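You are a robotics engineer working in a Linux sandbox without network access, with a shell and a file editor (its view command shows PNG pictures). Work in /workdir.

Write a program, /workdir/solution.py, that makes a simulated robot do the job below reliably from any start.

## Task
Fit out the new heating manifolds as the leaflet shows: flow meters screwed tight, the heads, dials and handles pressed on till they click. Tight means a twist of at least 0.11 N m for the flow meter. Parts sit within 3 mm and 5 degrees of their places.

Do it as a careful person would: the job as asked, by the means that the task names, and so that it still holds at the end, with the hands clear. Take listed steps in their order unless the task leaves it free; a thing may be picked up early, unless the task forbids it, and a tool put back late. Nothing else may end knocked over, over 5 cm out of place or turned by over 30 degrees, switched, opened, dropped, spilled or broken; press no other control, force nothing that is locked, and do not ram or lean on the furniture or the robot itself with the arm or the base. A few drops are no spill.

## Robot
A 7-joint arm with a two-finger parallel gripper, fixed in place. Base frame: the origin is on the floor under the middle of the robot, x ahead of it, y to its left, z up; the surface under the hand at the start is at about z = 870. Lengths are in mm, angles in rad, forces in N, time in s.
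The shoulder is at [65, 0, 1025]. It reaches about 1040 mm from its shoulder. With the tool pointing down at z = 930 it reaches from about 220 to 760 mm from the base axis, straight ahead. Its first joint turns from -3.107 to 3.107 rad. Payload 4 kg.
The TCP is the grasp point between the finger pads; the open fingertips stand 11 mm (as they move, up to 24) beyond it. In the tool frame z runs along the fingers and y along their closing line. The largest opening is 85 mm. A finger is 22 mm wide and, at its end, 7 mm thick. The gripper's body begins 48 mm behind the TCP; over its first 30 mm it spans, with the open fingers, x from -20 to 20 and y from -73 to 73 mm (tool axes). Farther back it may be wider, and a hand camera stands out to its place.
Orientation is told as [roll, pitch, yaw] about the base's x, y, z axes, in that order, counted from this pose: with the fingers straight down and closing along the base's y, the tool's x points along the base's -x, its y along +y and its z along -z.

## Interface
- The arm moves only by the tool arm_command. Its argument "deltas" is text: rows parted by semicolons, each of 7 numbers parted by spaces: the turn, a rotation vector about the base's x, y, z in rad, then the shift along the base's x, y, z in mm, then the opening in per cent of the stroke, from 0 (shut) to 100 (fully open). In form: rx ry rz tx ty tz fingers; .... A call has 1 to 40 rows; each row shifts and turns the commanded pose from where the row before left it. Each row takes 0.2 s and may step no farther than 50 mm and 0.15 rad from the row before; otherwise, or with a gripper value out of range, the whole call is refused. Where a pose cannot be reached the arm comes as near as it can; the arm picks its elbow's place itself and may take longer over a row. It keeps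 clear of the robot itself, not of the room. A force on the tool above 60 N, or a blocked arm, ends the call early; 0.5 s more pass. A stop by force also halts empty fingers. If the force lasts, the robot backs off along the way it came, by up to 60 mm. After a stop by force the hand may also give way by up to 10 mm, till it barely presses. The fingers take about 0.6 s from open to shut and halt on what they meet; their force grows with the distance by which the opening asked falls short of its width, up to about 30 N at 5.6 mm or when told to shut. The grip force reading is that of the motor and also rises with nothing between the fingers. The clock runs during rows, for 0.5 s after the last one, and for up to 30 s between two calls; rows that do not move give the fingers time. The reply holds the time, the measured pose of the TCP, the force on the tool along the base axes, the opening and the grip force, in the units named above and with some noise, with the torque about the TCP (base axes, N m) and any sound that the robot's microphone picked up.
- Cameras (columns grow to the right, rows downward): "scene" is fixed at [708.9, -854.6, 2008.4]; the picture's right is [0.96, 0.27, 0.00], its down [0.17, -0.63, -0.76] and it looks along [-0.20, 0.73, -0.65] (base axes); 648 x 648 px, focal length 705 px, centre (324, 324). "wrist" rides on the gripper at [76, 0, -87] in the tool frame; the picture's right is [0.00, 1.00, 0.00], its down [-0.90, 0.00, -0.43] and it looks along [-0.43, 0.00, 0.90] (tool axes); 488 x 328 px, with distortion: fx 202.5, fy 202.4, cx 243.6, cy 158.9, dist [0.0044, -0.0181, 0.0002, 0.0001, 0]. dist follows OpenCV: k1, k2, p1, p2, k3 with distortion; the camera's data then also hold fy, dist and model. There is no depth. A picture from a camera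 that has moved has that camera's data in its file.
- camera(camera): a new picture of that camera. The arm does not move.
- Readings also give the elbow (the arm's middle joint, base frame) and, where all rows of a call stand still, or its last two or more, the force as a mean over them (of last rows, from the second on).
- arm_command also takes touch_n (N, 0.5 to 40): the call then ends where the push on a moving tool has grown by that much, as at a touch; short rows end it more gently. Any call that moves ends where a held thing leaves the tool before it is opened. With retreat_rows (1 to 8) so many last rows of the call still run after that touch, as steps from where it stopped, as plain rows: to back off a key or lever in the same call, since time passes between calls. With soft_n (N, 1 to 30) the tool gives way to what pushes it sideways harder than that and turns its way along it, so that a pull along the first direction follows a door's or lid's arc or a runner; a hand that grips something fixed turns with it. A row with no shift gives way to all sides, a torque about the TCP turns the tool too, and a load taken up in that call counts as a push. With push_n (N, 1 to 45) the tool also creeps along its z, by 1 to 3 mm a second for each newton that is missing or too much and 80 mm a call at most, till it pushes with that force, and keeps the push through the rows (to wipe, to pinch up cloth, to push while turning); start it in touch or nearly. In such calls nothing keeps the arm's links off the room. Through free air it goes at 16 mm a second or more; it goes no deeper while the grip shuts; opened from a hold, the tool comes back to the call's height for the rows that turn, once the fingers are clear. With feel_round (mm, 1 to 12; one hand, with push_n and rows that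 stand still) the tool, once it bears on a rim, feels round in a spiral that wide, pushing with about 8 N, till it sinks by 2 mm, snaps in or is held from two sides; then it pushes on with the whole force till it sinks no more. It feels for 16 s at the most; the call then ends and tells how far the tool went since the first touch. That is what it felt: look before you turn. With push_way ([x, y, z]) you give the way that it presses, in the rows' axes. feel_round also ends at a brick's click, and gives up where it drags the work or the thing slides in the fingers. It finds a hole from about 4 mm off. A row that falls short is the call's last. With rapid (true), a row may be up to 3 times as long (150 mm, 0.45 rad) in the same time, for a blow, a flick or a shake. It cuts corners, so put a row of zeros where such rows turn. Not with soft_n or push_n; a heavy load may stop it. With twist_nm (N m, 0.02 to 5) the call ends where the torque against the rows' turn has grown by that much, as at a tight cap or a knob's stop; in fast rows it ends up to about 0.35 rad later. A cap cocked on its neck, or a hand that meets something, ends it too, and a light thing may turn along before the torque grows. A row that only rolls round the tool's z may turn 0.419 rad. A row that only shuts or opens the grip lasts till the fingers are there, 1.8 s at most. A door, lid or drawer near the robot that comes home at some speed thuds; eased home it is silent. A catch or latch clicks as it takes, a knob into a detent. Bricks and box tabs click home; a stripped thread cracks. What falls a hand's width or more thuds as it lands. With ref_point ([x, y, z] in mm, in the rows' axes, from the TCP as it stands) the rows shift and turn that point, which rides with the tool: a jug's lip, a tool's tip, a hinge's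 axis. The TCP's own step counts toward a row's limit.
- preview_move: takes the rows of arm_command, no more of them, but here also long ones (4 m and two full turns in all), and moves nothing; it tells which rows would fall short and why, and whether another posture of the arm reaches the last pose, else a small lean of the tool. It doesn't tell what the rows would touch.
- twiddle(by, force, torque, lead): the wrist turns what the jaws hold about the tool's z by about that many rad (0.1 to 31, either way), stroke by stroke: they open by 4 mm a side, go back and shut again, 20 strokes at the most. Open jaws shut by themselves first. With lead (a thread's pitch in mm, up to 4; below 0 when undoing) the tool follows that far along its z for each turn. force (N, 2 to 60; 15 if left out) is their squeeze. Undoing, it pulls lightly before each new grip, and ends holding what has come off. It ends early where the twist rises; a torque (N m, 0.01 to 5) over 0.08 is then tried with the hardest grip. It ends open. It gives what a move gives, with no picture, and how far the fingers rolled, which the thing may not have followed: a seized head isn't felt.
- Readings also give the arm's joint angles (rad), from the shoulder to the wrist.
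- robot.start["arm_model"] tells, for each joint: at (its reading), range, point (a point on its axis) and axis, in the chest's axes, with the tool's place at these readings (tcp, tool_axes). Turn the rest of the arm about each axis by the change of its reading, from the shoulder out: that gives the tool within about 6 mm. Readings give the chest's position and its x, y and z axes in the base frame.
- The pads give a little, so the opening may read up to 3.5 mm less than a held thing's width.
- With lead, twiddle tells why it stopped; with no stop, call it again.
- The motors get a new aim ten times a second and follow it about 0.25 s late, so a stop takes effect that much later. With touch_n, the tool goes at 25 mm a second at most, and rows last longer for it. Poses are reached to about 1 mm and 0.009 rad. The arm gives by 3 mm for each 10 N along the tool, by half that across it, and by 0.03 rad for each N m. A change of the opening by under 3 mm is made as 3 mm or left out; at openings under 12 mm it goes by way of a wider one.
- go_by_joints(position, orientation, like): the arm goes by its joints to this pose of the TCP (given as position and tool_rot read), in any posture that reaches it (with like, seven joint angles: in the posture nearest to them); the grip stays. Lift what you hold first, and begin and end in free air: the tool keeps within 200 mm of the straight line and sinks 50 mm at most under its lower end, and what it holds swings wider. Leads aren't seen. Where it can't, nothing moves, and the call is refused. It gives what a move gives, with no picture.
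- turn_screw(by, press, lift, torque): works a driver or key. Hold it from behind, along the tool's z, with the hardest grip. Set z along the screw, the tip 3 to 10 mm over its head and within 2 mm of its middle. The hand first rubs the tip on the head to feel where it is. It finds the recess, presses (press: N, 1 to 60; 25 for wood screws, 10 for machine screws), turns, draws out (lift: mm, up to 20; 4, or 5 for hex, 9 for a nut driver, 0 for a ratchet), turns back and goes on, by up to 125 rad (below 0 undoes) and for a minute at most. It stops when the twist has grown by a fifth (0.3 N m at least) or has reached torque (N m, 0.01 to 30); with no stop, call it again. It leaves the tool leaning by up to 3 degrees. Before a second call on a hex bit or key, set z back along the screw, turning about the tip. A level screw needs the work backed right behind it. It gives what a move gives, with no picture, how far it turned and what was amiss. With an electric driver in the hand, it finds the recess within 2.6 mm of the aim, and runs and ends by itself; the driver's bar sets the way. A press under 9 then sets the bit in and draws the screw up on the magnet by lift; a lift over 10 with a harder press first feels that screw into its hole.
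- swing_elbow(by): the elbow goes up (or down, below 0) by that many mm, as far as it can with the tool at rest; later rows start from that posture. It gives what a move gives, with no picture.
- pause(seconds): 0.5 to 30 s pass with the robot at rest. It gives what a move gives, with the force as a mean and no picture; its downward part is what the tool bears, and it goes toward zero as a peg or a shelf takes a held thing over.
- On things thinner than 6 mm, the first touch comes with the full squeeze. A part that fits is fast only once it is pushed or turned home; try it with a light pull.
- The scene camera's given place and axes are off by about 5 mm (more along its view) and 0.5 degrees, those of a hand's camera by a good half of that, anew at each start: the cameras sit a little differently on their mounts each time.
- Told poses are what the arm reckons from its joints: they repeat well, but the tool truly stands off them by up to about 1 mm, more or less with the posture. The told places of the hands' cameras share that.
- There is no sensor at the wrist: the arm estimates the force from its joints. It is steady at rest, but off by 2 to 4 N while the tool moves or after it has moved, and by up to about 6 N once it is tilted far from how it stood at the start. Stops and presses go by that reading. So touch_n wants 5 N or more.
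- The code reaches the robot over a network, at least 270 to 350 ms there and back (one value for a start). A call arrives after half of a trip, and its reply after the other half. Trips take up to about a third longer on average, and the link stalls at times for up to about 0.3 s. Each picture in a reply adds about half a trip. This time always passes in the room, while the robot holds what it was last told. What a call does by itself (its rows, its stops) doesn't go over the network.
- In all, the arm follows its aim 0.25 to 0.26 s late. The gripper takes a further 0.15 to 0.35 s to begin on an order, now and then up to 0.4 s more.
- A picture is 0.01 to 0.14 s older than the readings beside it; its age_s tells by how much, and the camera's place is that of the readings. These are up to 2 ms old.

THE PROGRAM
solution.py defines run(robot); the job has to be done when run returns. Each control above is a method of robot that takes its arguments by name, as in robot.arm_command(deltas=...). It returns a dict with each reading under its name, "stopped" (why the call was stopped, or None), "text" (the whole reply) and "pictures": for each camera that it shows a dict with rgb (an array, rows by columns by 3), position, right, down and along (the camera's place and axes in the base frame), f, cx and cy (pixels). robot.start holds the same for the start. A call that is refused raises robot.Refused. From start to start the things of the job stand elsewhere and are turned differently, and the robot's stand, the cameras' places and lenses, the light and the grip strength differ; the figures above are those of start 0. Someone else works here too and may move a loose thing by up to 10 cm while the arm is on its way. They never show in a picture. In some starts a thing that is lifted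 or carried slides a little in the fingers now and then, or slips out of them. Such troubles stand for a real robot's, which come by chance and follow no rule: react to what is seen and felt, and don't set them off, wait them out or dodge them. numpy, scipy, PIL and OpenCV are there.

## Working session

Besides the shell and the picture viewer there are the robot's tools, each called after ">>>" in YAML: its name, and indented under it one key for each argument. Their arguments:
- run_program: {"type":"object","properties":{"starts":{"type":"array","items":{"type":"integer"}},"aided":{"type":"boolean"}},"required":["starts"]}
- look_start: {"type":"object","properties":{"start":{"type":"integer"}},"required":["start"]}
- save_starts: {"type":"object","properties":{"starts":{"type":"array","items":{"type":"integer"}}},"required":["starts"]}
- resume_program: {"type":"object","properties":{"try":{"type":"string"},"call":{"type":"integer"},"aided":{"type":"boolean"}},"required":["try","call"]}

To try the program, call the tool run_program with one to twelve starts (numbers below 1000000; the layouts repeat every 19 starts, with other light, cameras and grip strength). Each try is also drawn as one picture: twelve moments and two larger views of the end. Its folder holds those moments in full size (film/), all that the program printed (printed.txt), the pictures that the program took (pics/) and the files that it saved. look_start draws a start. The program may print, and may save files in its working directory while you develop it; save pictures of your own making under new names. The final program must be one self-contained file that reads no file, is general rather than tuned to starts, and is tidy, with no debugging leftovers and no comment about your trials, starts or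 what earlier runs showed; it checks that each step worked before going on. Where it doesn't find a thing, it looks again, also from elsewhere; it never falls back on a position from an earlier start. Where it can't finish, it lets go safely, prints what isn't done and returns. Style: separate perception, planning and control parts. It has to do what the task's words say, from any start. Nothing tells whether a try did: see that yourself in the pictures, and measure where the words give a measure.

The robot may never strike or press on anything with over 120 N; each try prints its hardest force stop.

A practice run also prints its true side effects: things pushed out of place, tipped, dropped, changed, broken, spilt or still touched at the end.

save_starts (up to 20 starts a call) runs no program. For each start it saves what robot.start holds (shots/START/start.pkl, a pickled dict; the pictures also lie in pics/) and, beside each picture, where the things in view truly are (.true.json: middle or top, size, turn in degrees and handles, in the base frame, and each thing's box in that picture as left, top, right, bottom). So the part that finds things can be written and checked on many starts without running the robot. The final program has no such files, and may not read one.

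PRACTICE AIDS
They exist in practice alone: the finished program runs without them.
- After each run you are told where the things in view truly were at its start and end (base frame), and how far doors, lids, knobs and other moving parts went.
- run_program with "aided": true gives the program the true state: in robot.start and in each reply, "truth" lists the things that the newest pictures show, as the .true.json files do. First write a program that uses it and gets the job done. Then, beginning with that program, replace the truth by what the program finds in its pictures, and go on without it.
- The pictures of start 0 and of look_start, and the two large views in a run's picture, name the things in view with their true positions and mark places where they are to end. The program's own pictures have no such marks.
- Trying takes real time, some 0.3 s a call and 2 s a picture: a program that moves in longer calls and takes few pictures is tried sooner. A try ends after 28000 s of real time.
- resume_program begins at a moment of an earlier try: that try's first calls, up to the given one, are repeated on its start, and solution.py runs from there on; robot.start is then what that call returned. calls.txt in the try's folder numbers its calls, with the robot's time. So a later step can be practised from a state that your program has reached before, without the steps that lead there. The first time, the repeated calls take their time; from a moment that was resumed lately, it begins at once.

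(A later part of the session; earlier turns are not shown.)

```bash
cd /workdir/dev; cat src/g_motion.py src/h_grasp.py
```

```text
# =============================================================================
# Planning: postures, routes and points of view
# =============================================================================

class Kinematics:
    """The arm's geometry, as told at the start."""

    SWIVELS = np.array([0, 0.2, -0.2, 0.45, -0.45, 0.75, -0.75])

    def __init__(self, start):
        model = start['arm_model']
        chest = pose(start['chest position'], np.array(start['chest axes']).T)
        self.at = np.array(model['at'])
        self.points = apply(chest, model['point'])
        self.axes = unit(np.array(model['axis']) @ chest[:3, :3].T)
        tool_axes = Rotation.from_matrix(np.array(model['tool_axes']).T).as_matrix()
        self.tool = chest @ pose(model['tcp'], tool_axes)
        self.low, self.high = np.array(model['range']).T + [[0.07], [-0.07]]
        self.low[3], self.low[5] = 0.2, 0.2
        self.shoulder = np.array([*self.points[0, :2], self.points[1, 2]])
        chain = np.vstack([self.points[[1, 3, 5]], self.tool[:3, 3]])
        self.upper, self.fore, self.hand = norm(np.diff(chain, axis=0))
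        self.column = post(130, 600, self.shoulder[2] + 70, at=self.shoulder[:2])

    def forward(self, joints):
        """The tool's pose, and a point on each joint's axis with that axis."""
        T = np.eye(4)
        points, axes = [], []
        for i, (point, axis) in enumerate(zip(self.points, self.axes)):
            spin = rotation_by(np.multiply.outer(joints[..., i] - self.at[i], axis))
            T = T @ pose(point - spin @ point, spin)
            points.append(apply(T, point))
            axes.append(T[..., :3, :3] @ axis)
        return T @ self.tool, np.stack(points, -2), np.stack(axes, -2)

    def guesses(self, tools):
        """Nearly right postures for each pose, one for each swivel of the elbow."""
        tools = tools[..., None, :, :]
        reach = tools[..., :3, 3] - self.hand * tools[..., :3, 2] - self.shoulder
        length, along = norm(reach)[..., None], unit(reach)
        above = unit(Z - along * along[..., 2:])
        cosine = np.clip((self.upper ** 2 + length ** 2 - self.fore ** 2)
                         / (2 * self.upper * length), -1, 1)
        swivel = self.SWIVELS[:, None]
        upper = cosine * along + np.sqrt(1 - cosine ** 2) * (
            np.cos(swivel) * above + np.sin(swivel) * np.cross(along, above))
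        sign = np.where(np.sum(upper[..., :2] * along[..., :2], -1) < 0, -1, 1)
        q1 = np.arctan2(sign * upper[..., 1], sign * upper[..., 0])
        q2 = sign * np.arccos(np.clip(upper[..., 2], -1, 1))
        axes = (turn(Z, q1) @ turn(Y, q2))[..., :3, :3]
        fore = np.einsum('...ji,...j->...i', axes, unit(reach - self.upper * upper))
        q3, q4 = -np.arctan2(fore[..., 1], fore[..., 0]), np.arccos(np.clip(fore[..., 2], -1, 1))
        axes = axes @ (turn(Z, -q3) @ turn(Y, q4))[..., :3, :3]
        rest = np.swapaxes(axes, -1, -2) @ tools[..., :3, :3] * (-1, -1, 1)
        return np.stack([q1, q2, q3, q4, -np.arctan2(rest[..., 1, 2], rest[..., 0, 2]),
                         np.arccos(np.clip(rest[..., 2, 2], -1, 1)),
                         -np.arctan2(rest[..., 2, 1], -rest[..., 2, 0])], -1)

    def strain(self, joints):
        """How awkward a posture is; infinite beyond the limits."""
        room = np.minimum(joints - self.low, self.high - joints)
        cost = np.sum(np.maximum(0.3 - room, 0), -1) * 3
        cost = cost + 0.6 * np.abs(joints[..., 2]) + 0.15 * np.abs(joints[..., 4])
        return np.where((room.min(-1) < 0) | (np.abs(joints[..., 2]) > 1.5), np.inf, cost)

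    def ease(self, tools):
        """The least strain with which each pose is reached."""
        return self.strain(self.guesses(tools)).min(-1)

    def solve(self, tools, joints):
        """Exact postures near the given ones; not a number where there is none."""
        joints = joints.copy()
        weights = np.array([1, 1, 0.3, 1, 1, 1, 1])
        for _ in range(12):
            now, points, axes = self.forward(joints)
            error = np.concatenate([(tools - now)[..., :3, 3] / 300, turn_between(now, tools)], -1)
            if np.abs(error).max() < 2e-4:
                break
            swings = np.cross(axes, now[..., None, :3, 3] - points) / 300
            jacobian = np.concatenate([swings, axes], -1) * weights[:, None]
            square = np.swapaxes(jacobian, -1, -2) @ jacobian + 2e-4 * np.eye(6)
            step = (jacobian @ np.linalg.solve(square, error[..., None]))[..., 0] * weights
            joints += np.clip(step, -0.3, 0.3)
        return np.where(np.abs(error).max(-1, keepdims=True) < 1e-3, joints, np.nan)

    def follow(self, tools, near=None):
        """Postures with one swivel for a short run of poses, or None."""
        options = self.guesses(tools)
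        cost = self.strain(options).max(0) + 2 * np.abs(np.diff(options, axis=0)).sum(0).max(-1)
        if near is not None:
            cost = cost + 0.1 * np.abs(options[0] - near).max(-1)
        for choice in np.argsort(cost)[:3]:
            if np.isfinite(cost[choice]):
                joints = self.solve(tools, options[:, choice])
                if np.all(np.isfinite(self.strain(joints))) \
                        and np.abs(joints - joints[0]).max() < 1.5:
                    return joints
        return None

    def limbs(self, joints):
        """Centres of balls of about 55 mm radius that cover the arm."""
        tool, points, _ = self.forward(joints)
        elbow, wrist = points[..., 3, :], points[..., 5, :]
        runs = [np.linspace(points[..., 1, :], elbow, 6)[2:], np.linspace(elbow, wrist, 7)[1:],
                [apply(tool, (0, 0, -260))]]
        return np.moveaxis(np.concatenate(runs), 0, -2)


class Router:
    """Finds ways through the free air above the work."""

    MARGIN = 18.0

    def __init__(self, kinematics, site):
        self.kinematics, self.site = kinematics, site
        self.random = np.random.default_rng(0)

    def room(self, joints, points):
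        """Clearance of the arm, and of these points that ride with the tool."""
        tool = self.kinematics.forward(joints)[0]
        limbs = clearance(self.site.furniture(), self.kinematics.limbs(joints), 120.0) - 55
        return np.minimum(self.headroom(tool, points), limbs.min(-1))

    def headroom(self, tools, points):
        solids = self.site.skyline() + [self.kinematics.column]
        return clearance(solids, apply(tools, points), 30.0).min(-1)

    def aloft(self, tool, points):
        """The pose straight above this one from which the arm may swing."""
        tools = shifted(tool, np.outer(np.arange(0, 200, 10), Z))
        roofs = [solid for solid in self.site.skyline() if solid.half[2] < 200]
        clear = clearance(roofs, apply(tools, points), 30.0).min(-1) > self.MARGIN + 2
        return tools[clear.argmax()] if clear.any() else tools[-1]

    def route(self, start, goal, points):
        """Postures between which the joints may turn evenly, or None."""
        ends = self.room(np.array([start, goal]), points)

        def free(a, b):
            path = np.linspace(a, b, int(np.abs(b - a).max() / 0.05) + 2)
            slack = np.minimum(ends[0] - 3 + 60 * np.abs(path - start).max(1),
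                               ends[1] - 3 + 60 * np.abs(path - goal).max(1))
            return np.all(self.room(path, points) >= np.minimum(self.MARGIN, slack))

        if free(start, goal):
            return [goal]
        count = 240
        spread = np.outer(np.linspace(0.1, 1, count), (0.3, 0.6, 0.3, 0.7, 0.8, 0.7, 1))
        vias = start + np.outer(self.random.uniform(0, 1, count), goal - start)
        vias += spread * self.random.normal(size=(count, 7))
        vias = np.clip(vias, self.kinematics.low, self.kinematics.high)
        vias = vias[self.room(vias, points) > self.MARGIN + 5]
        places = self.kinematics.forward(np.vstack([start, goal, vias]))[0][:, :3, 3]
        cost = norm(vias - start) + norm(vias - goal)
        cost += (norm(places[2:] - places[0]) + norm(places[2:] - places[1])) / 150
        cost += np.maximum(-apply(inverse(self.site.bench), places[2:])[:, 0], 0) / 30
        firsts, lasts = [], []
        for via in vias[np.argsort(cost)[:60]]:
            there, onward = free(start, via), free(via, goal)
            if there and onward:
                return [via, goal]
            firsts += [via] * bool(there)
            lasts += [via] * bool(onward)
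        for first, last in itertools.product(firsts[:8], lasts[:8]):
            if free(first, last):
                return [first, last, goal]
        return None

    def outlooks(self, target, distance, joints, points, side=Z, upward=None, blockers=()):
        """Postures from which the hand's camera sees the target, the best first.

        `side` is where the camera had best stand as seen from the target, and
        `upward` the way in which the top of the picture had best point.
        """
        sides = np.vstack([Z] + [Z * np.cos(lean) + heading(circle(12)) * np.sin(lean)
                                 for lean in (0.22, 0.45, 0.7, 0.95)])
        around = target + np.vstack([heading(circle(6)) * 12, Z * 5])
        shut = np.array([hidden(blockers, target + distance * s, around).mean() for s in sides])
        cameras, costs = [], []
        for further, aim in itertools.product((1, 1.25, 1.6), (0, 0.25, 0.5, -0.3)):
            base = pose(target + sides * distance * further, frame(-sides, X + 0.01 * Y))
            cameras.append(base[:, None] @ turn(Z, circle(16)) @ turn(X, -aim))
            cost = 2.5 * angle_between(sides, side) + 6 * shut + 3 * (further - 1)
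            costs.append(np.repeat(cost + 0.5 * abs(aim - 0.15), 16))
        cameras, cost = np.reshape(cameras, (-1, 4, 4)), np.concatenate(costs)
        if upward is not None:
            cost += angle_between(-cameras[:, :3, 1], upward)
        tools = cameras @ inverse(CAMERA_MOUNT)
        options = self.kinematics.guesses(tools)
        efforts = 0.5 * self.kinematics.strain(options) + 0.25 * np.abs(options - joints).max(-1)
        cost += efforts.min(1)
        order = np.argsort(cost)[:np.isfinite(cost).sum()]
        for batch in np.array_split(order, len(order) // 40 + 1):
            batch = batch[self.headroom(tools[batch], points) > self.MARGIN]
            for index in batch:
                posture = self.kinematics.solve(tools[index], options[index, efforts[index].argmin()])
                if np.isfinite(self.kinematics.strain(posture) + posture.sum()) \
                        and self.room(posture, points) > self.MARGIN:
                    yield posture


# =============================================================================
# Planning: grips, and where to take a part with each
# =============================================================================

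@dataclass(frozen=True, eq=False)
class Grip:
    """The tool's pose in a part's frame."""
    tool: np.ndarray
    width: float
    cost: float = 0.0
    fitting: bool = False

    @property
    def slant(self):
        """The angle between the fingers and the way in which the part goes on."""
        return angle_between(self.tool[:3, 2], -Z)

    def cargo(self, kind):
        """Points on the hand and on what it holds, in the tool frame."""
        return np.vstack([hand_points(int(self.width), True)[0], apply(inverse(self.tool), kind.hull)])


def pads_at(spot, approach, across, width, depth, aside=0.0):
    """The tool's pose with a spot between the pads, `depth` behind the fingertips."""
    axes = frame(approach, np.cross(across, approach))
    return pose(spot, axes) @ pose((-aside, 0, depth - fingertip(width)))


@lru_cache(maxsize=None)
def grips_for(kind):
    """Ways to hold a part, apart from turning it about its own axis."""
    grips = []
    for waist, side in itertools.product(kind.waists, (1, -1)):
        across, first = side * np.array(waist.across, float), waist is kind.waists[0]
        line = np.outer(np.arange(waist.low + 0.5, waist.high), Z)
        face = line + np.outer((-0.4, 0, 0.4), np.cross(across, Z) * waist.flat)[:, None]
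        if first:
            grips.append(Grip(pads_at(Z * kind.tips, -Z, across, waist.width, 0), waist.width, 0, True))
        middles = line.mean(0) + np.outer((0,) if len(line) < 25 else (-9, 0, 9), Z)
        depths = (2.5, 4, 5.5, 8) if waist.flat else (3, 6.5, 10.5, 16)
        for middle, slant, depth, aside in itertools.product(
                middles, np.radians(np.arange(0, 181, 15)), depths, (-7, -4, 0, 4, 7)):
            approach = rotation_by(np.abs(across) * slant) @ -Z
            tool = pads_at(middle, approach, across, waist.width, depth, aside)
            x, _, z = apply(inverse(tool), face.reshape(-1, 3)).T
            z = fingertip(waist.width) - z
            inset = np.minimum.reduce([PAD_WIDTH / 2 - np.abs(x), z, PAD_LENGTH - z])
            held = np.sum(ramp(inset, 0, 2) if waist.flat else ramp(inset, 1, 5)) / 3
            if held > 4:
                lever = norm(face.reshape(-1, 3)[inset > 0].mean(0) - kind.pivot)
                fitting = first and slant <= kind.slant and kind is not METER
                grips.append(Grip(tool, waist.width, waist.cost + 12 / held + lever / 40, fitting))
    length = kind.hull[:, 2].max()
    swings = (0,) if kind.round else np.radians(np.arange(-60, 61, 15))
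    for side, swing, depth, aside in itertools.product((Z, -Z), swings, (0.5, 3, 5.5, 10), (-6, 0, 6)):
        tool = pads_at(Z * length / 2, rotation_by(Z * swing) @ -Y, side, length, depth, aside)
        grips.append(Grip(tool, length, 1.0 + 10 / (depth + 3) + abs(aside) / 8))

    def fits(grip):
        points, berths = hand_points(int(grip.width + 2))
        return np.all(clearance(kind.solids, apply(grip.tool, points), 8.0) > berths)

    return [grip for grip in grips if fits(grip)]


@dataclass(eq=False)
class Landing:
    """Where a held part is to go. `manner` is 'fit', 'hole' or 'flat'."""
    pose: np.ndarray
    manner: str
    cost: float
    path: np.ndarray = None
    posture: np.ndarray = None


@dataclass(eq=False)
class Pick:
    """How a part is taken. The path runs from free air, by way of a pose close by, to the grip."""
    grip: Grip
    opening: int
    path: np.ndarray
    way_out: np.ndarray
    posture: np.ndarray
    landing: Landing
    cost: float


def gap_cost(gap):
    """The risk of passing this close to something."""
    return np.where(gap > 0.3, 6 * np.exp(-gap / 2.2), np.inf)


class Planner:
    """Chooses how to take a part, and where to put it so that it comes nearer to being fitted."""

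    TRANSFER = 3.0      # the cost of one more pick
    STANDOFF = 45.0
    RELEASE = 9         # how much wider than a part the fingers open to let it go

    def __init__(self, kinematics, site, router):
        self.kinematics, self.site, self.router = kinematics, site, router

    @staticmethod
    def gaps(solids, tools, opening, coarse=False):
        points, berths = hand_points(int(min(opening, STROKE)), coarse)
        return (clearance(solids, apply(tools, points), 16.0) - berths).min(-1)

    def hazards(self, part):
        """What the hand must keep clear of. Floors are left a little low: fingertips may skim them."""
        return [solid.moved(pose(-3.5 * Z)) if solid.half[0] > 80 and solid.half[2] < 40 else solid
                for solid in self.site.obstacles([part])]

    def tip_heights(self, tools, widths):
        """How far the lowest corner of the fingertips stands over the floor under it."""
        corners = np.array([(x, y, 0) for x in (-11, 11) for y in (-1, 1)], float)
        widths = np.broadcast_to(widths, len(tools))[:, None, None]
        corners = corners * (X + Y * (widths / 2 + 5)) + Z * fingertip(widths)
        corners = corners @ np.swapaxes(tools[:, :3, :3], 1, 2) + tools[:, None, :3, 3]
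        return (corners[..., 2] - self.site.floor(corners)).min(-1)

    def free_spots(self, part):
        """A few bare places on the bench, far from everything and easy to reach, with their costs."""
        spots = self.site.bare
        room = clearance(self.site.obstacles([part])[1:], spots + Z * 15, 110.0)
        radius = norm((spots - self.kinematics.shoulder)[:, :2])
        cost = (110 - room) / 40 + np.abs(radius - 520) / 150 + norm(spots - part.middle) / 900
        chosen = []
        for i in np.argsort(cost):
            if room[i] > 48 and all(norm(spots[i] - spots[j]) > 70 for j in chosen):
                chosen.append(i)
        return spots[chosen[:6]], cost[chosen[:6]]

    def rests(self, part, seat, attitude=None):
        """Poses in which the part could be left, as (poses, manners, costs).

        A part that is held awkwardly may at a pinch be put down in its present attitude.
        """
        kind, spins = part.kind, turn(Z, circle(24))
        options = [] if seat is None else [((seat.pose @ spins)[::1 if kind.round else 12], 'fit', 0.0)]
        others = self.site.part_solids([part])
        for stand, play in self.site.holes(kind):
            crowding = 60 - clearance(others, apply(stand, kind.pivot))
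            if crowding < 29:
                options.append((stand @ spins, 'hole', self.TRANSFER + crowding / 15 + 0.5 * (play < 2)))
        for spot, cost in zip(*self.free_spots(part)):
            shaky = 0 if not kind.shoulder else 45 / kind.shank
            options.append((self.site.rest(kind, spot, circle(24), 0), 'flat',
                            self.TRANSFER + 0.4 * cost + shaky))
            lying = self.site.rest(kind, spot, circle(12), np.radians(kind.lying))
            options.append((np.concatenate([lying, lying @ turn(Z, np.pi)]), 'flat',
                            2 * self.TRANSFER + 1.5 + 0.4 * cost))
            if attitude is not None:
                level = pose(rotation=attitude[:3, :3]) @ pose(-kind.pivot)
                lift = Z * -apply(level, kind.hull)[:, 2].min()
                options.append((pose(spot + lift) @ spins @ level, 'flat', 4 * self.TRANSFER + cost))
        poses = np.concatenate([poses for poses, _, _ in options])
        manners = np.concatenate([[manner] * len(poses) for poses, manner, _ in options])
        costs = np.concatenate([[cost] * len(poses) for poses, _, cost in options])
        return poses, manners, costs + np.where(manners == 'fit', 0, self.next_strain(kind, poses))

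    def next_strain(self, kind, poses):
        """How awkward it will be to take the part on from each of these rests."""
        slants = np.where(poses[:, 2, 2] > 0.9, 0, np.pi / 4)
        tools = [poses @ turn(Z, spin) @ turn(X, slants) @ pads_at(kind.pivot, -Z, side, 30, 8)
                 for spin in (0, np.pi) for side in (X, -X)]
        tools = np.array(tools)
        ease = self.kinematics.ease(tools)
        ease[tools[..., 2, 2] > -0.4] = np.inf
        ease += gap_cost(self.gaps(self.site.furniture()[1:], tools, 50, True))
        return np.minimum(ease.min(0), 20)

    def landing(self, part, grip, rests, limit=np.inf):
        """The best place to take a part to in this grip, or None."""
        poses, manners, costs = rests
        tools = poses @ grip.tool
        lean = angle_between(tools[:, :3, 2], -Z)
        costs = costs + 2.5 * np.maximum(lean - 0.7, 0) + 0.3 * lean + 0.4 * (tools[:, 2, 0] < -0.3)
        usable = (costs < limit) & (lean < 1.45) & (np.abs(tools[:, 2, 1]) < 0.2)
        usable &= ((manners != 'fit') | grip.fitting) & (self.tip_heights(tools, grip.width) > 1.2)
        if not usable.any():
            return None
        poses, manners, tools, costs = poses[usable], manners[usable], tools[usable], costs[usable]
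        costs = costs + self.kinematics.ease(tools)
        solids, best = self.hazards(part), None
        order = np.argsort(costs)[:np.sum(costs < limit)]
        for batch in np.array_split(order, len(order) // 16 + 1):
            batch = batch[costs[batch] < limit]
            batch = batch[self.gaps(solids, tools[batch], grip.width + self.RELEASE, True) > 0]
            gaps = self.gaps(solids, tools[batch], grip.width + self.RELEASE)
            for cost, i in sorted(zip(costs[batch] + gap_cost(gaps), batch)):
                if cost < limit:
                    near = shifted(tools[i], Z * (self.STANDOFF - 10))
                    path = np.array([self.router.aloft(near, grip.cargo(part.kind)), near, tools[i]])
                    joints = self.run_in(path, solids, grip.width + self.RELEASE)
                    if joints is not None:
                        best, limit = Landing(poses[i], manners[i], cost, path, joints), cost
        return best

    def run_in(self, path, solids, opening):
        """The posture in which to begin a path, or None if the path can't be run."""
        steps = np.concatenate([np.linspace(path[0], path[1], 4), np.linspace(path[1], path[2], 3)[1:]])
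        joints = self.kinematics.follow(steps)
        if joints is None or self.gaps(solids, steps[:-1], opening, True).min() < 0.3:
            return None
        if clearance(solids, self.kinematics.limbs(joints), 80.0).min() < 62:
            return None
        if clearance([self.kinematics.column], apply(steps, hand_points(85, True)[0])).min() < 15:
            return None
        return joints[0]

    def way_in(self, part, tool, opening, solids):
        """The direction from which the open hand comes best, and the gap on that way."""
        ways = np.array([-tool[:3, 2], Z])
        tools = shifted(tool, ways[:, None] * np.array([7, 15, 25, 36, self.STANDOFF])[:, None])
        gaps = self.gaps(solids, tools, opening).min(1)
        gaps[self.gaps(part.solids, tools, opening).min(1) < 1] = 0
        choice = np.argmax(np.minimum(gaps, 6) + (0.5, 0))
        return ways[choice], gaps[choice]

    def way_out(self, part, tool, width, solids):
        """The direction in which the held part comes free best, and how deep it rubs on that way."""
        if self.site.standing(part):
            return Z, 0.0
        ways = np.vstack([Z, unit(Z + heading(circle(8)) * 0.5), unit(Z + heading(circle(8)) * 1.3)])
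        moves = ways[:, None] * np.array([4, 9, 15, 23, 33, self.STANDOFF])[:, None]
        skin = apply(part.pose, part.kind.skin)
        touching = np.minimum(clearance(solids, skin, 5.0), 1.5)
        rubs = (touching - clearance(solids, skin + moves[:, :, None], 5.0)).max((1, 2))
        rubs = np.maximum(rubs, 1 - self.gaps(solids, shifted(tool, moves), width, True).min(1))
        choice = np.argmin(np.maximum(rubs, 0) + 2.5 * (1 - ways[:, 2]))
        return ways[choice], max(rubs[choice], 0)

    def pick(self, part, seat):
        """The best way to take a part on toward its seat (or, with none, out of the way), or None."""
        kind, grips = part.kind, grips_for(part.kind)
        rests = self.rests(part, seat)
        solids = self.hazards(part)
        spins = part.pose @ turn(Z, circle(36 if kind.round else 2))
        tools = (spins[:, None] @ np.array([grip.tool for grip in grips])).reshape(-1, 4, 4)
        numbers = np.tile(np.arange(len(grips)), len(spins))
        lean = angle_between(tools[:, :3, 2], -Z)
        usable = (lean < 1.2) & (np.abs(tools[:, 2, 1]) < 0.5)
        widths = np.array([grip.width for grip in grips])[numbers]
        usable[usable] = self.tip_heights(tools[usable], widths[usable]) > 1.2
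        tools, numbers, lean = tools[usable], numbers[usable], lean[usable]
        costs = np.array([grip.cost for grip in grips])[numbers] + self.kinematics.ease(tools)
        costs += 2.5 * np.maximum(lean - 0.7, 0) + 0.3 * lean + 2 * np.abs(tools[:, 2, 1])
        costs += 0.4 * (tools[:, 2, 0] < -0.3)
        for tool in part.shunned:
            costs += 2 * (norm(turn_between(tool, tools)) < 0.3) * (norm((tools - tool)[:, :3, 3]) < 15)
        bounds = costs + np.array([self.least_onward(grip) for grip in grips])[numbers]

        best, limit, landings = None, 30.0, {}
        order = np.argsort(bounds)[:np.sum(bounds < limit)]
        for batch in np.array_split(order, len(order) // 60 + 1):
            options = self.clear_grips(batch[bounds[batch] < limit], tools, numbers, grips, solids)
            for risk, i, opening in sorted(options, key=lambda option: option[0] + bounds[option[1]]):
                if bounds[i] + risk >= limit - 0.1:
                    break
                grip = grips[numbers[i]]
                if grip not in landings:
                    landings[grip] = self.landing(part, grip, rests, limit - grip.cost)
                if landings[grip] is None or costs[i] + risk + landings[grip].cost >= limit - 0.1:
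                    continue
                way_in, gap = self.way_in(part, tools[i], opening, solids)
                way_out, rub = self.way_out(part, tools[i], grip.width, solids)
                cost = costs[i] + risk + landings[grip].cost + 0.5 * gap_cost(gap) + 0.6 * rub
                if cost < limit:
                    near = shifted(tools[i], way_in * self.STANDOFF)
                    path = np.array([self.router.aloft(near, hand_points(opening, True)[0]), near, tools[i]])
                    joints = self.run_in(path, solids, opening)
                    if joints is not None:
                        best = Pick(grip, opening, path, way_out, joints, landings[grip], cost)
                        limit = cost
        return best

    def least_onward(self, grip):
        """A lower bound on the cost of what follows a pick in this grip."""
        if grip.fitting:
            return 0.3 * grip.slant
        standing = self.TRANSFER + 2.5 * max(grip.slant - 0.7, 0) + 0.3 * grip.slant
        return standing if grip.slant < 1.45 else 2 * self.TRANSFER + 1.5

    def clear_grips(self, batch, tools, numbers, grips, solids):
        """Those of a batch of tool poses that touch nothing, as (risk, index, opening)."""
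        options = []
        widths = np.array([grips[number].width for number in numbers[batch]])
        for width in set(widths):
            group = batch[widths == width]
            group = group[self.gaps(solids, tools[group], width, True) > 0]
            shut = self.gaps(solids, tools[group], width)
            group, shut = group[shut > 0.3], shut[shut > 0.3]
            for play, risk in ((16, 0.0), (9, 0.5), (5, 1.8)):
                opening = int(min(width + play, STROKE))
                risks = risk + gap_cost(np.minimum(shut, self.gaps(solids, tools[group], opening)))
                options += [(r, i, opening) for r, i in zip(risks, group) if np.isfinite(r)]
                better = risks > risk + 0.6
                group, shut = group[better], shut[better]
        return options

    def adjusted(self, part, pick, change):
        """The last two poses of a pick's path once the part is known better, or (None, None)."""
        tool = change @ pick.path[2]
        tool = shifted(tool, Z * max(1.2 - self.tip_heights(tool[None], pick.grip.width)[0], 0))
        if self.gaps(self.hazards(part), tool, pick.opening) < -0.7:
            return None, None
        return shifted(tool, (pick.path[1] - pick.path[2])[:3, 3]), tool

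    def still_lands(self, part, grip, before, landing):
        """Whether a landing planned for one grip will do for another."""
        tool = landing.pose @ grip.tool
        return grip is before or (
            norm(turn_between(before.tool, grip.tool)) < 0.2
            and self.gaps(self.hazards(part), tool, grip.width + self.RELEASE) > 0
            and self.tip_heights(tool[None], grip.width)[0] > 0.5
            and np.isfinite(self.kinematics.ease(tool)))

    def way_off(self, part, tool, opening):
        """The shift that draws the open fingers clear of a part."""
        way = self.way_in(part, tool, int(opening), self.hazards(part))[0]
        return way * self.STANDOFF
```

```bash
cd /workdir/dev; cat src/a_geometry.py; cat rec.py L.py ed.py build.py; cat data.py
```

```text
"""Fits out a pair of heating manifolds in the order of their leaflet.

Valve inserts and then heads go on the return bar, flow meters on the flow bar,
and last come the dials and the handles, red for flow and blue for return.
A part that does not lie ready for a grip from above is first stood up on the
bench or in the drilled block. Lengths are in mm, angles in rad, forces in N.

Parts of the program: geometry, models, perception, planning, control, the job.
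"""
import itertools
from contextlib import suppress
from dataclasses import dataclass, field, replace
from functools import cached_property, lru_cache

import cv2
import numpy as np
from scipy import ndimage
from scipy.linalg import block_diag
from scipy.optimize import least_squares
from scipy.spatial.transform import Rotation

# =============================================================================
# Geometry
# =============================================================================

X, Y, Z = np.eye(3)


def norm(v):
    return np.linalg.norm(v, axis=-1)


def unit(v):
    return v / np.maximum(norm(v), 1e-9)[..., None]


def wrap(angle):
    return (angle + np.pi) % (2 * np.pi) - np.pi


def circle(count):
    return np.arange(count) * 2 * np.pi / count


def heading(angle):
    """Level unit vectors at these angles from the x axis."""
    return np.stack([np.cos(angle), np.sin(angle), np.zeros_like(angle)], -1)


def pose(position=(0, 0, 0), rotation=np.eye(3)):
    """A 4 x 4 pose, or a stack of them."""
    position = np.asarray(position, float)
    shape = np.broadcast_shapes(position.shape[:-1], rotation.shape[:-2])
    result = np.zeros(shape + (4, 4))
    result[..., :3, :3], result[..., :3, 3], result[..., 3, 3] = rotation, position, 1
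    return result


def rotation_by(vector):
    vector = np.asarray(vector, float)
    return Rotation.from_rotvec(vector.reshape(-1, 3)).as_matrix().reshape(vector.shape + (3,))


def turn(axis, angle):
    """The pose that turns about an axis through the origin."""
    return pose(rotation=rotation_by(np.multiply.outer(angle, axis)))


def frame(z_axis, x_hint):
    """The rotation with this z axis and its x axis nearest to the hint."""
    z_axis = unit(np.asarray(z_axis, float))
    y_axis = unit(np.cross(z_axis, x_hint))
    return np.stack(np.broadcast_arrays(np.cross(y_axis, z_axis), y_axis, z_axis), -1)


def inverse(T):
    back = np.swapaxes(T[..., :3, :3], -1, -2)
    return pose(-(back @ T[..., :3, 3:])[..., 0], back)


def apply(T, points):
    """Points (n x 3, or a single one) moved by a pose or by each pose of a stack."""
    points = np.asarray(points, float)
    if points.ndim == 1:
        return T[..., :3, :3] @ points + T[..., :3, 3]
    return points @ np.swapaxes(T[..., :3, :3], -1, -2) + T[..., None, :3, 3]


def shifted(T, offset):
    return pose(T[..., :3, 3] + offset, T[..., :3, :3])


def nudged(T, step, pivot=(0, 0, 0)):
    """A pose shifted by step[:3] and turned by step[3:] about its own point `pivot`."""
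    rotation = rotation_by(step[..., 3:]) @ T[..., :3, :3]
    return pose(apply(T, pivot) + step[..., :3] - rotation @ np.asarray(pivot, float), rotation)


def turn_between(a, b):
    """The rotation vector, in base axes, that takes pose a to pose b."""
    change = b[..., :3, :3] @ np.swapaxes(a[..., :3, :3], -1, -2)
    return Rotation.from_matrix(change.reshape(-1, 3, 3)).as_rotvec().reshape(change.shape[:-1])


def yaw_of(T):
    return np.arctan2(T[1, 0], T[0, 0])


def angle_between(a, b):
    return np.arccos(np.clip(np.sum(unit(a) * unit(b), -1), -1, 1))


@dataclass(frozen=True, eq=False)
class Solid:
    """A box, or a cylinder along its own z axis. The bevels round off its lower and upper edges."""
    pose: np.ndarray
    half: np.ndarray
    round: bool = False
    colour: str = ''
    bevels: tuple = (0, 0)

    def moved(self, T):
        return Solid(T @ self.pose, self.half, self.round, self.colour, self.bevels)

    def rounded(self, *bevels):
        return replace(self, bevels=bevels)

    def local(self, points):
        return (points - self.pose[:3, 3]) @ self.pose[:3, :3]

    def distance(self, points):
        """Signed distance of points from the surface."""
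        p = np.abs(self.local(points))
        if self.round:
            gaps = [np.hypot(p[..., 0], p[..., 1]) - self.half[0], p[..., 2] - self.half[2]]
        else:
            gaps = [p[..., i] - self.half[i] for i in range(3)]
        outside = np.sqrt(sum(np.maximum(gap, 0) ** 2 for gap in gaps))
        return outside + np.minimum(np.maximum.reduce(gaps), 0)

    def entry(self, eye, rays):
        """How far along each unit ray from the eye the solid begins; infinite for a miss."""
        start, rays = self.local(eye), rays @ self.pose[:3, :3] + 1e-9
        low, high = (-self.half - start) / rays, (self.half - start) / rays
        enter, leave = np.minimum(low, high), np.maximum(low, high)
        if self.round:
            spread = rays[..., 0] ** 2 + rays[..., 1] ** 2
            middle = -(rays[..., :2] @ start[:2]) / spread
            square = middle ** 2 - (start[:2] @ start[:2] - self.half[0] ** 2) / spread
            chord = np.sqrt(np.maximum(square, 0))
            enter[..., 0] = enter[..., 1] = middle - chord
            leave[..., 0] = leave[..., 1] = middle + chord
        enter = np.maximum(np.maximum(enter[..., 0], enter[..., 1]), enter[..., 2])
        leave = np.minimum(np.minimum(leave[..., 0], leave[..., 1]), leave[..., 2])
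        return np.where((enter < leave) & (enter > 0), enter, np.inf)

    def edges(self, eye, spacing=2.0):
        """Points on the lines that may show as edges from the eye.

        Also returns their tangents, and how the bevels seem to shift them.
        """
        def line(middle, axis):
            length = self.half @ axis
            count = max(1, int(2 * length / spacing))
            steps = (np.arange(count) + 0.5) / count * 2 - 1
            return middle + np.outer(steps * length, axis), np.tile(axis, (count, 1))

        if self.round:
            radius, (x, y, _) = self.half[0], self.local(eye)
            angles = circle(max(8, int(2 * np.pi * radius / spacing)))
            lines = [(heading(angles) * radius + Z * end * self.half[2], heading(angles + np.pi / 2))
                     for end in (-1, 1)]
            graze = np.arccos(radius / max(np.hypot(x, y), radius))
            lines += [line(heading(np.arctan2(y, x) + side * graze) * radius, Z) for side in (-1, 1)]
        else:
            lines = [line((a * u + b * v) * self.half, axis)
                     for u, v, axis in ((X, Y, Z), (Y, Z, X), (Z, X, Y))
                     for a, b in itertools.product((-1, 1), repeat=2)]
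        points, tangents = map(np.vstack, zip(*lines))
        corners = np.sign(points) * (1 - np.abs(tangents))
        if self.round:
            corners[:, :2] = unit(points[:, :2])
        across = unit(np.cross(tangents, points - self.local(eye)))
        jut = np.sum(corners * across, 1)
        insets = np.where(points[:, 2] > 0, *self.bevels[::-1]) * (np.clip(jut, -1, 1) - jut)
        axes = self.pose[:3, :3].T
        return apply(self.pose, points), tangents @ axes, insets[:, None] * across @ axes

    def patches(self, spacing):
        """Middles of small patches that tile the surface, with their normals times their areas."""
        def cells(half):
            count = max(1, round(2 * half / spacing))
            return ((np.arange(count) + 0.5) / count * 2 - 1) * half

        tiles = []
        if self.round:
            radius, length = self.half[0], self.half[2]
            ring = heading(circle(max(8, round(2 * np.pi * radius / spacing))))
            area = 4 * np.pi * radius * length / len(ring) / len(cells(length))
            tiles += [(ring * radius + Z * z, ring * area) for z in cells(length)]
            radii = cells(radius / 2) + radius / 2
            for r, end in itertools.product(radii, (-Z, Z)):
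                ring = heading(circle(max(4, round(2 * np.pi * r / spacing))))
                area = 2 * np.pi * r * radius / len(radii) / len(ring)
                tiles.append((ring * r + end * length, ring * 0 + end * area))
        else:
            for (u, v, w), end in itertools.product(((X, Y, Z), (Y, Z, X), (Z, X, Y)), (-1, 1)):
                face = np.array([a * u + b * v for a in cells(self.half @ u) for b in cells(self.half @ v)])
                area = 4 * (self.half @ u) * (self.half @ v) / len(face)
                tiles.append((face + end * w * self.half, face * 0 + end * w * area))
        points, normals = map(np.vstack, zip(*tiles))
        return apply(self.pose, points), normals @ self.pose[:3, :3].T

    def outline(self):
        """Points whose convex hull is the solid."""
        if self.round:
            rim = heading(circle(24)) * self.half[0]
            points = np.vstack([rim - Z * self.half[2], rim + Z * self.half[2]])
        else:
            points = np.array(list(itertools.product((-1, 1), repeat=3))) * self.half
        return apply(self.pose, points)

    def skin(self, spacing):
        """Points all over the surface, edges included."""
        def steps(half):
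            return np.linspace(-half, half, int(np.ceil(2 * half / spacing)) + 1)

        if self.round:
            radius, length = self.half[0], self.half[2]
            rim = heading(circle(max(8, int(2 * np.pi * radius / spacing)))) * radius
            disc = np.array([[x, y, 0] for x in steps(radius) for y in steps(radius)] + [[0, 0, 0]])
            disc = disc[norm(disc) < radius - 1]
            points = np.vstack([rim + Z * z for z in steps(length)]
                               + [disc + Z * length, disc - Z * length])
        else:
            points = np.array(list(itertools.product(*map(steps, self.half))))
            points = points[np.isclose(np.abs(points), self.half).any(1)]
        return apply(self.pose, points)


def box(x, y, z, colour=''):
    """A box between the limits given for each axis."""
    limits = np.array([x, y, z], float)
    return Solid(pose(limits.mean(1)), np.abs(limits[:, 1] - limits[:, 0]) / 2, False, colour)


def rod(start, end, diameter, colour=''):
    start, end = np.array(start, float), np.array(end, float)
    axes = frame(end - start, Y if abs(unit(end - start)[0]) > 0.9 else X)
    half = np.array([diameter, diameter, norm(end - start)]) / 2
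    return Solid(pose((start + end) / 2, axes), half, True, colour)


def post(diameter, bottom, top, colour='', at=(0, 0)):
    return rod((*at, bottom), (*at, top), diameter, colour)


def moved(solids, T):
    return [solid.moved(T) for solid in solids]


def clearance(solids, points, reach=60.0):
    """Distance of each point from the nearest solid, up to `reach`."""
    flat = points.reshape(-1, 3)
    result = np.full(len(flat), reach)
    if len(flat):
        low, high = flat.min(0) - reach, flat.max(0) + reach
        x, y, z = flat.T.copy()
        for solid in solids:
            centre, span = solid.pose[:3, 3], np.abs(solid.pose[:3, :3]) @ solid.half
            if np.any(centre + span < low) or np.any(centre - span > high):
                continue
            near = np.flatnonzero((z < centre[2] + span[2] + reach)
                                  & (np.abs(x - centre[0]) < span[0] + reach)
                                  & (np.abs(y - centre[1]) < span[1] + reach))
            result[near] = np.minimum(result[near], solid.distance(flat[near]))
    return result.reshape(points.shape[:-1])


def cast(solids, eye, rays):
    """The distance to, and the number of, the first solid along each ray (-1 for none)."""
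    entries = np.array([np.full(rays.shape[:-1], np.inf)] + [s.entry(eye, rays) for s in solids])
    return entries.min(0), entries.argmin(0) - 1


def hidden(solids, eye, points, slack=0.5):
    """Which points cannot be seen from the eye."""
    sight = np.linspace(points.mean(0), eye, 24)
    slop = norm(points - sight[0]).max() + norm(sight[1] - sight[0])
    solids = [solid for solid in solids if solid.distance(sight).min() < slop]
    return cast(solids, eye, unit(points - eye))[0] < norm(points - eye) - slack
import pickle, time, traceback, os
class Rec:
    """Logs every call to log.pkl (a stream of pickles)."""
    def __init__(s, robot):
        s.r = robot; s.start = robot.start; s.Refused = robot.Refused; s.f = open('log.pkl', 'wb'); s.n = 0; s.t = 0; s.truth = []
        s.put(('start', {}, robot.start))
    def put(s, item): pickle.dump(item, s.f); s.f.flush()
    def __getattr__(s, name):
        def f(**kw):
            s.n += 1
            try: r = getattr(s.r, name)(**kw)
            except s.Refused as e:
                s.put((name, kw, 'refused ' + str(e))); raise
            s.t = r.get('time', s.t)
            if name == 'camera': s.truth = r.get('truth') or []
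            s.put((name, kw, {k: v for k, v in r.items() if k not in ('pictures', 'truth') or name == 'camera'})); return r
        return f
def site_state(site):
    return dict(M=site.manifold, bench=site.bench, block=site.block, clutter=[(c.pose, c.half) for c in site.clutter], bare=site.bare,
                parts=[(p.kind.name, p.pose, p.merit, p.fitted) for p in site.parts], seats=[site.parts.index(s.part) if s.part in site.parts else None for s in site.seats])
def instrument(job, robot):
    out = open('trace.txt', 'w')
    def say(*a): print(robot.n, '%.0fs' % robot.t, *a, file=out, flush=True)
    def inM(p): return apply(inverse(job.site.manifold), p).round().astype(int).tolist()
    def nm(k): return k.name.replace('valve ', '').replace('flow ', '')
    def where(p): return '%s%s t%.0f m%.2f' % (nm(p.kind), str(inM(p.middle)).replace(' ', ''), np.degrees(p.tilt), p.merit)
    def terr(kind, T, R=np.eye(3)):
        z = kind.hull[:, 2]; c = apply(T, Z * (z.min() + z.max()) / 2); w = kind.name.split()[-1]
        ts = [t for t in robot.truth if 'centre' in t and (w in t['name'] or (w == 'dial' and 'thermo' in t['name']))]
        if not ts: return ''
        t = min(ts, key=lambda t: norm(c - t['centre']))
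        return 'TRUE%s t%s' % (str(((t['centre'] - c) @ R).round(1).tolist()).replace(' ', ''), t.get('tilt'))
    def wrap_(obj, name, before=None, after=None, loud=False):
        f = getattr(obj, name)
        def g(*a, **k):
            if before: before(*a, **k)
            t = time.process_time()
            try: r = f(*a, **k)
            except Trouble as e:
                if loud: say('  TROUBLE in', name, type(e).__name__, e, 'at', inM(job.arm.tool[:3, 3]) if job.site.manifold is not None else '', [f.name for f in traceback.extract_tb(e.__traceback__) if f.name != "g"][1:3])
                raise
            if after: after(r, time.process_time() - t, *a, **k)
            return r
        setattr(obj, name, g)
    def snap(tag, **k): robot.put(('site', dict(tag=tag, **k), dict(site_state(job.site), correction=job.arm.correction)))
    def picked(k, t, part, seat, *a):
        snap('pick', part=job.site.parts.index(part), seat=seat and job.site.seats.index(seat))
        say('plan', where(part), terr(part.kind, part.pose), 'NONE' if k is None else 'c%.1f w%.0f/%d sl%.0f lean%.0f -> %s%.0f %s' % (k.cost, k.grip.width, k.opening, np.degrees(k.grip.slant), np.degrees(angle_between(k.path[2][:3, 2], -Z)), k.landing.manner, np.degrees(angle_between(k.landing.pose[:3, 2], Z)), inM(k.landing.pose[:3, 3])[:2]), '%.1fs' % t)
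    wrap_(job.planner, 'pick', after=picked)
    wrap_(job.lookout, 'set_up', after=lambda r, t: (snap('setup'), say('setup %.0fs' % t, (inverse(job.site.manifold) @ job.site.bench)[:2, 3].round(1), 'clutter', [inM(c.pose[:3, 3])[:2] for c in job.site.clutter], len(job.site.bare), 'missing', [k.name for k in job.site.missing()], len(job.site.parts), '; '.join(where(p) for p in job.site.parts if p.merit < 0.55))), loud=True)
    wrap_(job.lookout, 'search', before=lambda *a: snap('search'), after=lambda r, t, k: say('SEARCH', k.name, '; '.join(where(p) for p in job.site.loose if p.kind is k)))
    wrap_(job.lookout, 'look_round', before=lambda *a: snap('round'), after=lambda r, t, p, k: say('  ROUND', k.name, 'LOST' if k in job.site.missing() else '', '; '.join(where(p) for p in job.site.loose if p.kind is k)))
    wrap_(job.lookout, 'inspect', before=lambda p: snap('inspect', part=job.site.parts.index(p)))
    wrap_(job.hand, 'reach_for', after=lambda r, t, p, *a: say('  reach', terr(p.kind, p.pose, job.arm.tool[:3, :3]), 'short %.1f' % norm((r[0] - job.arm.tool)[:3, 3])))
    wrap_(job.hand, 'lower', after=lambda r, t, *a: say('  lowered %.1f' % r, job.arm.sounds))
    wrap_(job.hand, 'feel_in', after=lambda r, t, *a: say('  FELT', job.arm.stopped[16:50], job.arm.sounds))
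    for name in ('press_on', 'screw_in', 'drop_in', 'holds_fast'):
        wrap_(job.hand, name, after=lambda r, t, tool, *a, name=name: say('  ' + name, r, '%.1f' % job.hand.short_of(tool), job.arm.sounds, job.arm.reading.get('fingers rolled', '')))
    wrap_(job.hand, 'put_aside', before=lambda: say('  PUT ASIDE'), loud=True)
    wrap_(job.hand, 'replan', after=lambda r, t, *a: say('  REPLAN', r.manner, inM(r.pose[:3, 3])))
    wrap_(job, 'advance', loud=True)
    fih, sc = fit_in_hand, seat_check
    def fit_in_hand_(kind, T, view, *a):
        S, m = fih(kind, T, view, *a); R = view.tool[:3, :3]
        robot.put(('inhand', dict(kind=kind.name), dict(T=T, S=S, correction=job.arm.correction)))
        say('  inhand', 'same' if S is T else 'MOVED %s %s' % ((apply(S - T, kind.pivot) @ R).round(1), np.degrees(turn_between(T, S) @ R).round(0)), 'm%.2f' % m, terr(kind, T, R)); return S, m
    def seat_check_(seat, views, site):
        snap('seat', seat=site.seats.index(seat), views=len(views)); r = sc(seat, views, site)
        say('  seat', site.seats.index(seat), r and np.round(np.hstack(r), 2).tolist(), terr(seat.kind, seat.pose)); return r
    globals().update(fit_in_hand=fit_in_hand_, seat_check=seat_check_)
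    return say
_run, _Job = run, Job
def run(robot):
    robot = Rec(robot); job = _Job(robot); say = instrument(job, robot)
    globals()['Job'] = lambda robot: job
    try: _run(robot)
    except Exception:
        say('CRASH', traceback.format_exc()); raise
    say('END cpu %.0f' % time.process_time(), job.undone())
from data import *
import os,time
K={k.name:k for k in STOCK}
def run_dir(tag):
    tag=str(tag)
    if '_' in tag:
        a,b=tag.split('_'); return f'/workdir/runs/{int(a):03d}_start{b}'
    return sorted(glob.glob(f'/workdir/runs/*_start{tag}'))[-1]
def stream(tag):
    f=open(run_dir(tag)+'/log.pkl','rb'); out=[]
    while True:
        try: out.append(pickle.load(f))
        except Exception: return out
def site_of(d):
    s=Site(); s.manifold,s.bench,s.block,s.bare=d['M'],d['bench'],d['block'],d['bare']
    s.clutter=[Solid(p,h,True,'any') for p,h in d['clutter']]
    s.parts=[Part(K[n],T,m,f) for n,T,m,f in d['parts']]; s.seats=seats_on(s.manifold)
    for seat,i in zip(s.seats,d.get('seats',[])): seat.part=None if i is None else s.parts[i]
    return s
class Log:
    def __init__(s,tag):
        s.items=stream(tag); s.start=s.items[0][2]; s.pics={}; s.calls={}; s.sites=[]; s.inhand=[]; n=0; last=s.start; s.correction=np.eye(4)
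        for name,kw,r in s.items[1:]:
            if name=='site': s.sites.append((n,kw,r)); s.correction=r['correction']; continue
            if name=='inhand': s.inhand.append((n,kw,r)); continue
            n+=1; s.calls[n]=(name,kw,r)
            if isinstance(r,str): continue
            if 'grip_width' in r: last=r
            if name=='camera' and kw['camera']=='wrist': s.pics[n]=(r['pictures']['wrist'],tool_of(last),min(85,max(0,last['grip_width'])))
    def view(s,n): return View(*s.pics[n],s.correction)
    def site(s,n): return site_of([r for m,kw,r in s.sites if m<=n][-1])
    def show(s,a,b):
        M=inverse(s.sites[0][2]['M'])
        for n in range(a,b+1):
            name,kw,r=s.calls[n]
            k={x:y for x,y in kw.items() if x not in('deltas','like','position','orientation','push_way')}
            if isinstance(r,str) or name=='camera': print(n,name,r if isinstance(r,str) else ''); continue
            T=M@tool_of(r); extra={x:y for x,y in r.items() if y and x not in ('time','position','tool_rot','ft_force','torque','grip_width','finger_force','joint angles','elbow','chest position','chest axes','text','pictures','mean force','truth')}
            print(n,name[:6],k,T[:3,3].round(1),'z',T[:3,2].round(2),'F',r['ft_force'],'w',r['grip_width'],str(extra)[:150])
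def sub(f,a,b,n=1):
    p='/workdir/dev/src/'+f; s=open(p).read(); assert s.count(a)>=1,(f,a); assert n==0 or s.count(a)==n,(f,a,s.count(a)); open(p,'w').write(s.replace(a,b))
import glob,sys
def source(upto='z'):
    return ''.join(open(f).read() for f in sorted(glob.glob('/workdir/dev/src/*.py')) if f.split('/')[-1][0]<=upto)
if __name__=='__main__':
    s=source()
    open('/workdir/dev/sol.py','w').write(s)
    for extra in sys.argv[1:]: s+='\n\n'+open(extra).read()
    open('/workdir/solution.py','w').write(s)
import pickle,glob,json,sys,numpy as np
sys.path.insert(0,'/workdir/dev')
from sol import *
from mont import mont
def log(s):
    d={0:'009'}.get(s,'010' if s<10 else '011')
    return pickle.load(open(f'/workdir/runs/{d}_start{s}/log.pkl','rb'))
def tool_of(r): return pose(r['position'],Rotation.from_euler('xyz',r['tool_rot']).as_matrix()@FINGERS_DOWN)
def views_of(L):
    out=[];op=85
    for name,kw,r in L:
        if isinstance(r,str): continue
        if 'grip_width' in r: op=min(85,max(0,r['grip_width'])); tool=tool_of(r)
        if name=='camera' and kw['camera']=='wrist': out.append(View(r['pictures']['wrist'],tool,op))
    return out
def survey(s):
    L=log(s); return View(L[0][2]['pictures']['scene']),views_of(L),L[0][2]
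def truth(s):
    out={}
    for f in glob.glob(f'/workdir/shots/{s}/pics/*.true.json'):
        j=json.load(open(f))
        for t in (j if isinstance(j,list) else j['things']): out[str(t.get('name'))+str(t.get('centre'))]=t
    return list(out.values())
def overlay(v,solids,at,h=40,s=5,extra=()):
    c=v.project(at); A=np.array([[s,0,s*(h-c[0])],[0,s,s*(h-c[1])]])
    im=cv2.warpAffine(np.ascontiguousarray(v.rgb[...,::-1]),A,(2*h*s,2*h*s),flags=cv2.INTER_CUBIC)
    im=np.uint8(np.clip(im*(150/max(np.percentile(im,90),60))*1.2,0,255))
    for ss,col in ((solids,(0,255,0)),(extra,(255,0,255))):
        if not ss: continue
        P,_,I=map(np.vstack,zip(*[x.edges(v.eye,1.5) for x in ss])); P=(P+I)[cast(ss,v.eye,unit(P-v.eye))[0]>norm(P-v.eye)-.3]
        for u in (v.project(P)-c+h)*s: cv2.circle(im,(int(round(u[0])),int(round(u[1]))),0,col,2)
    return im
```

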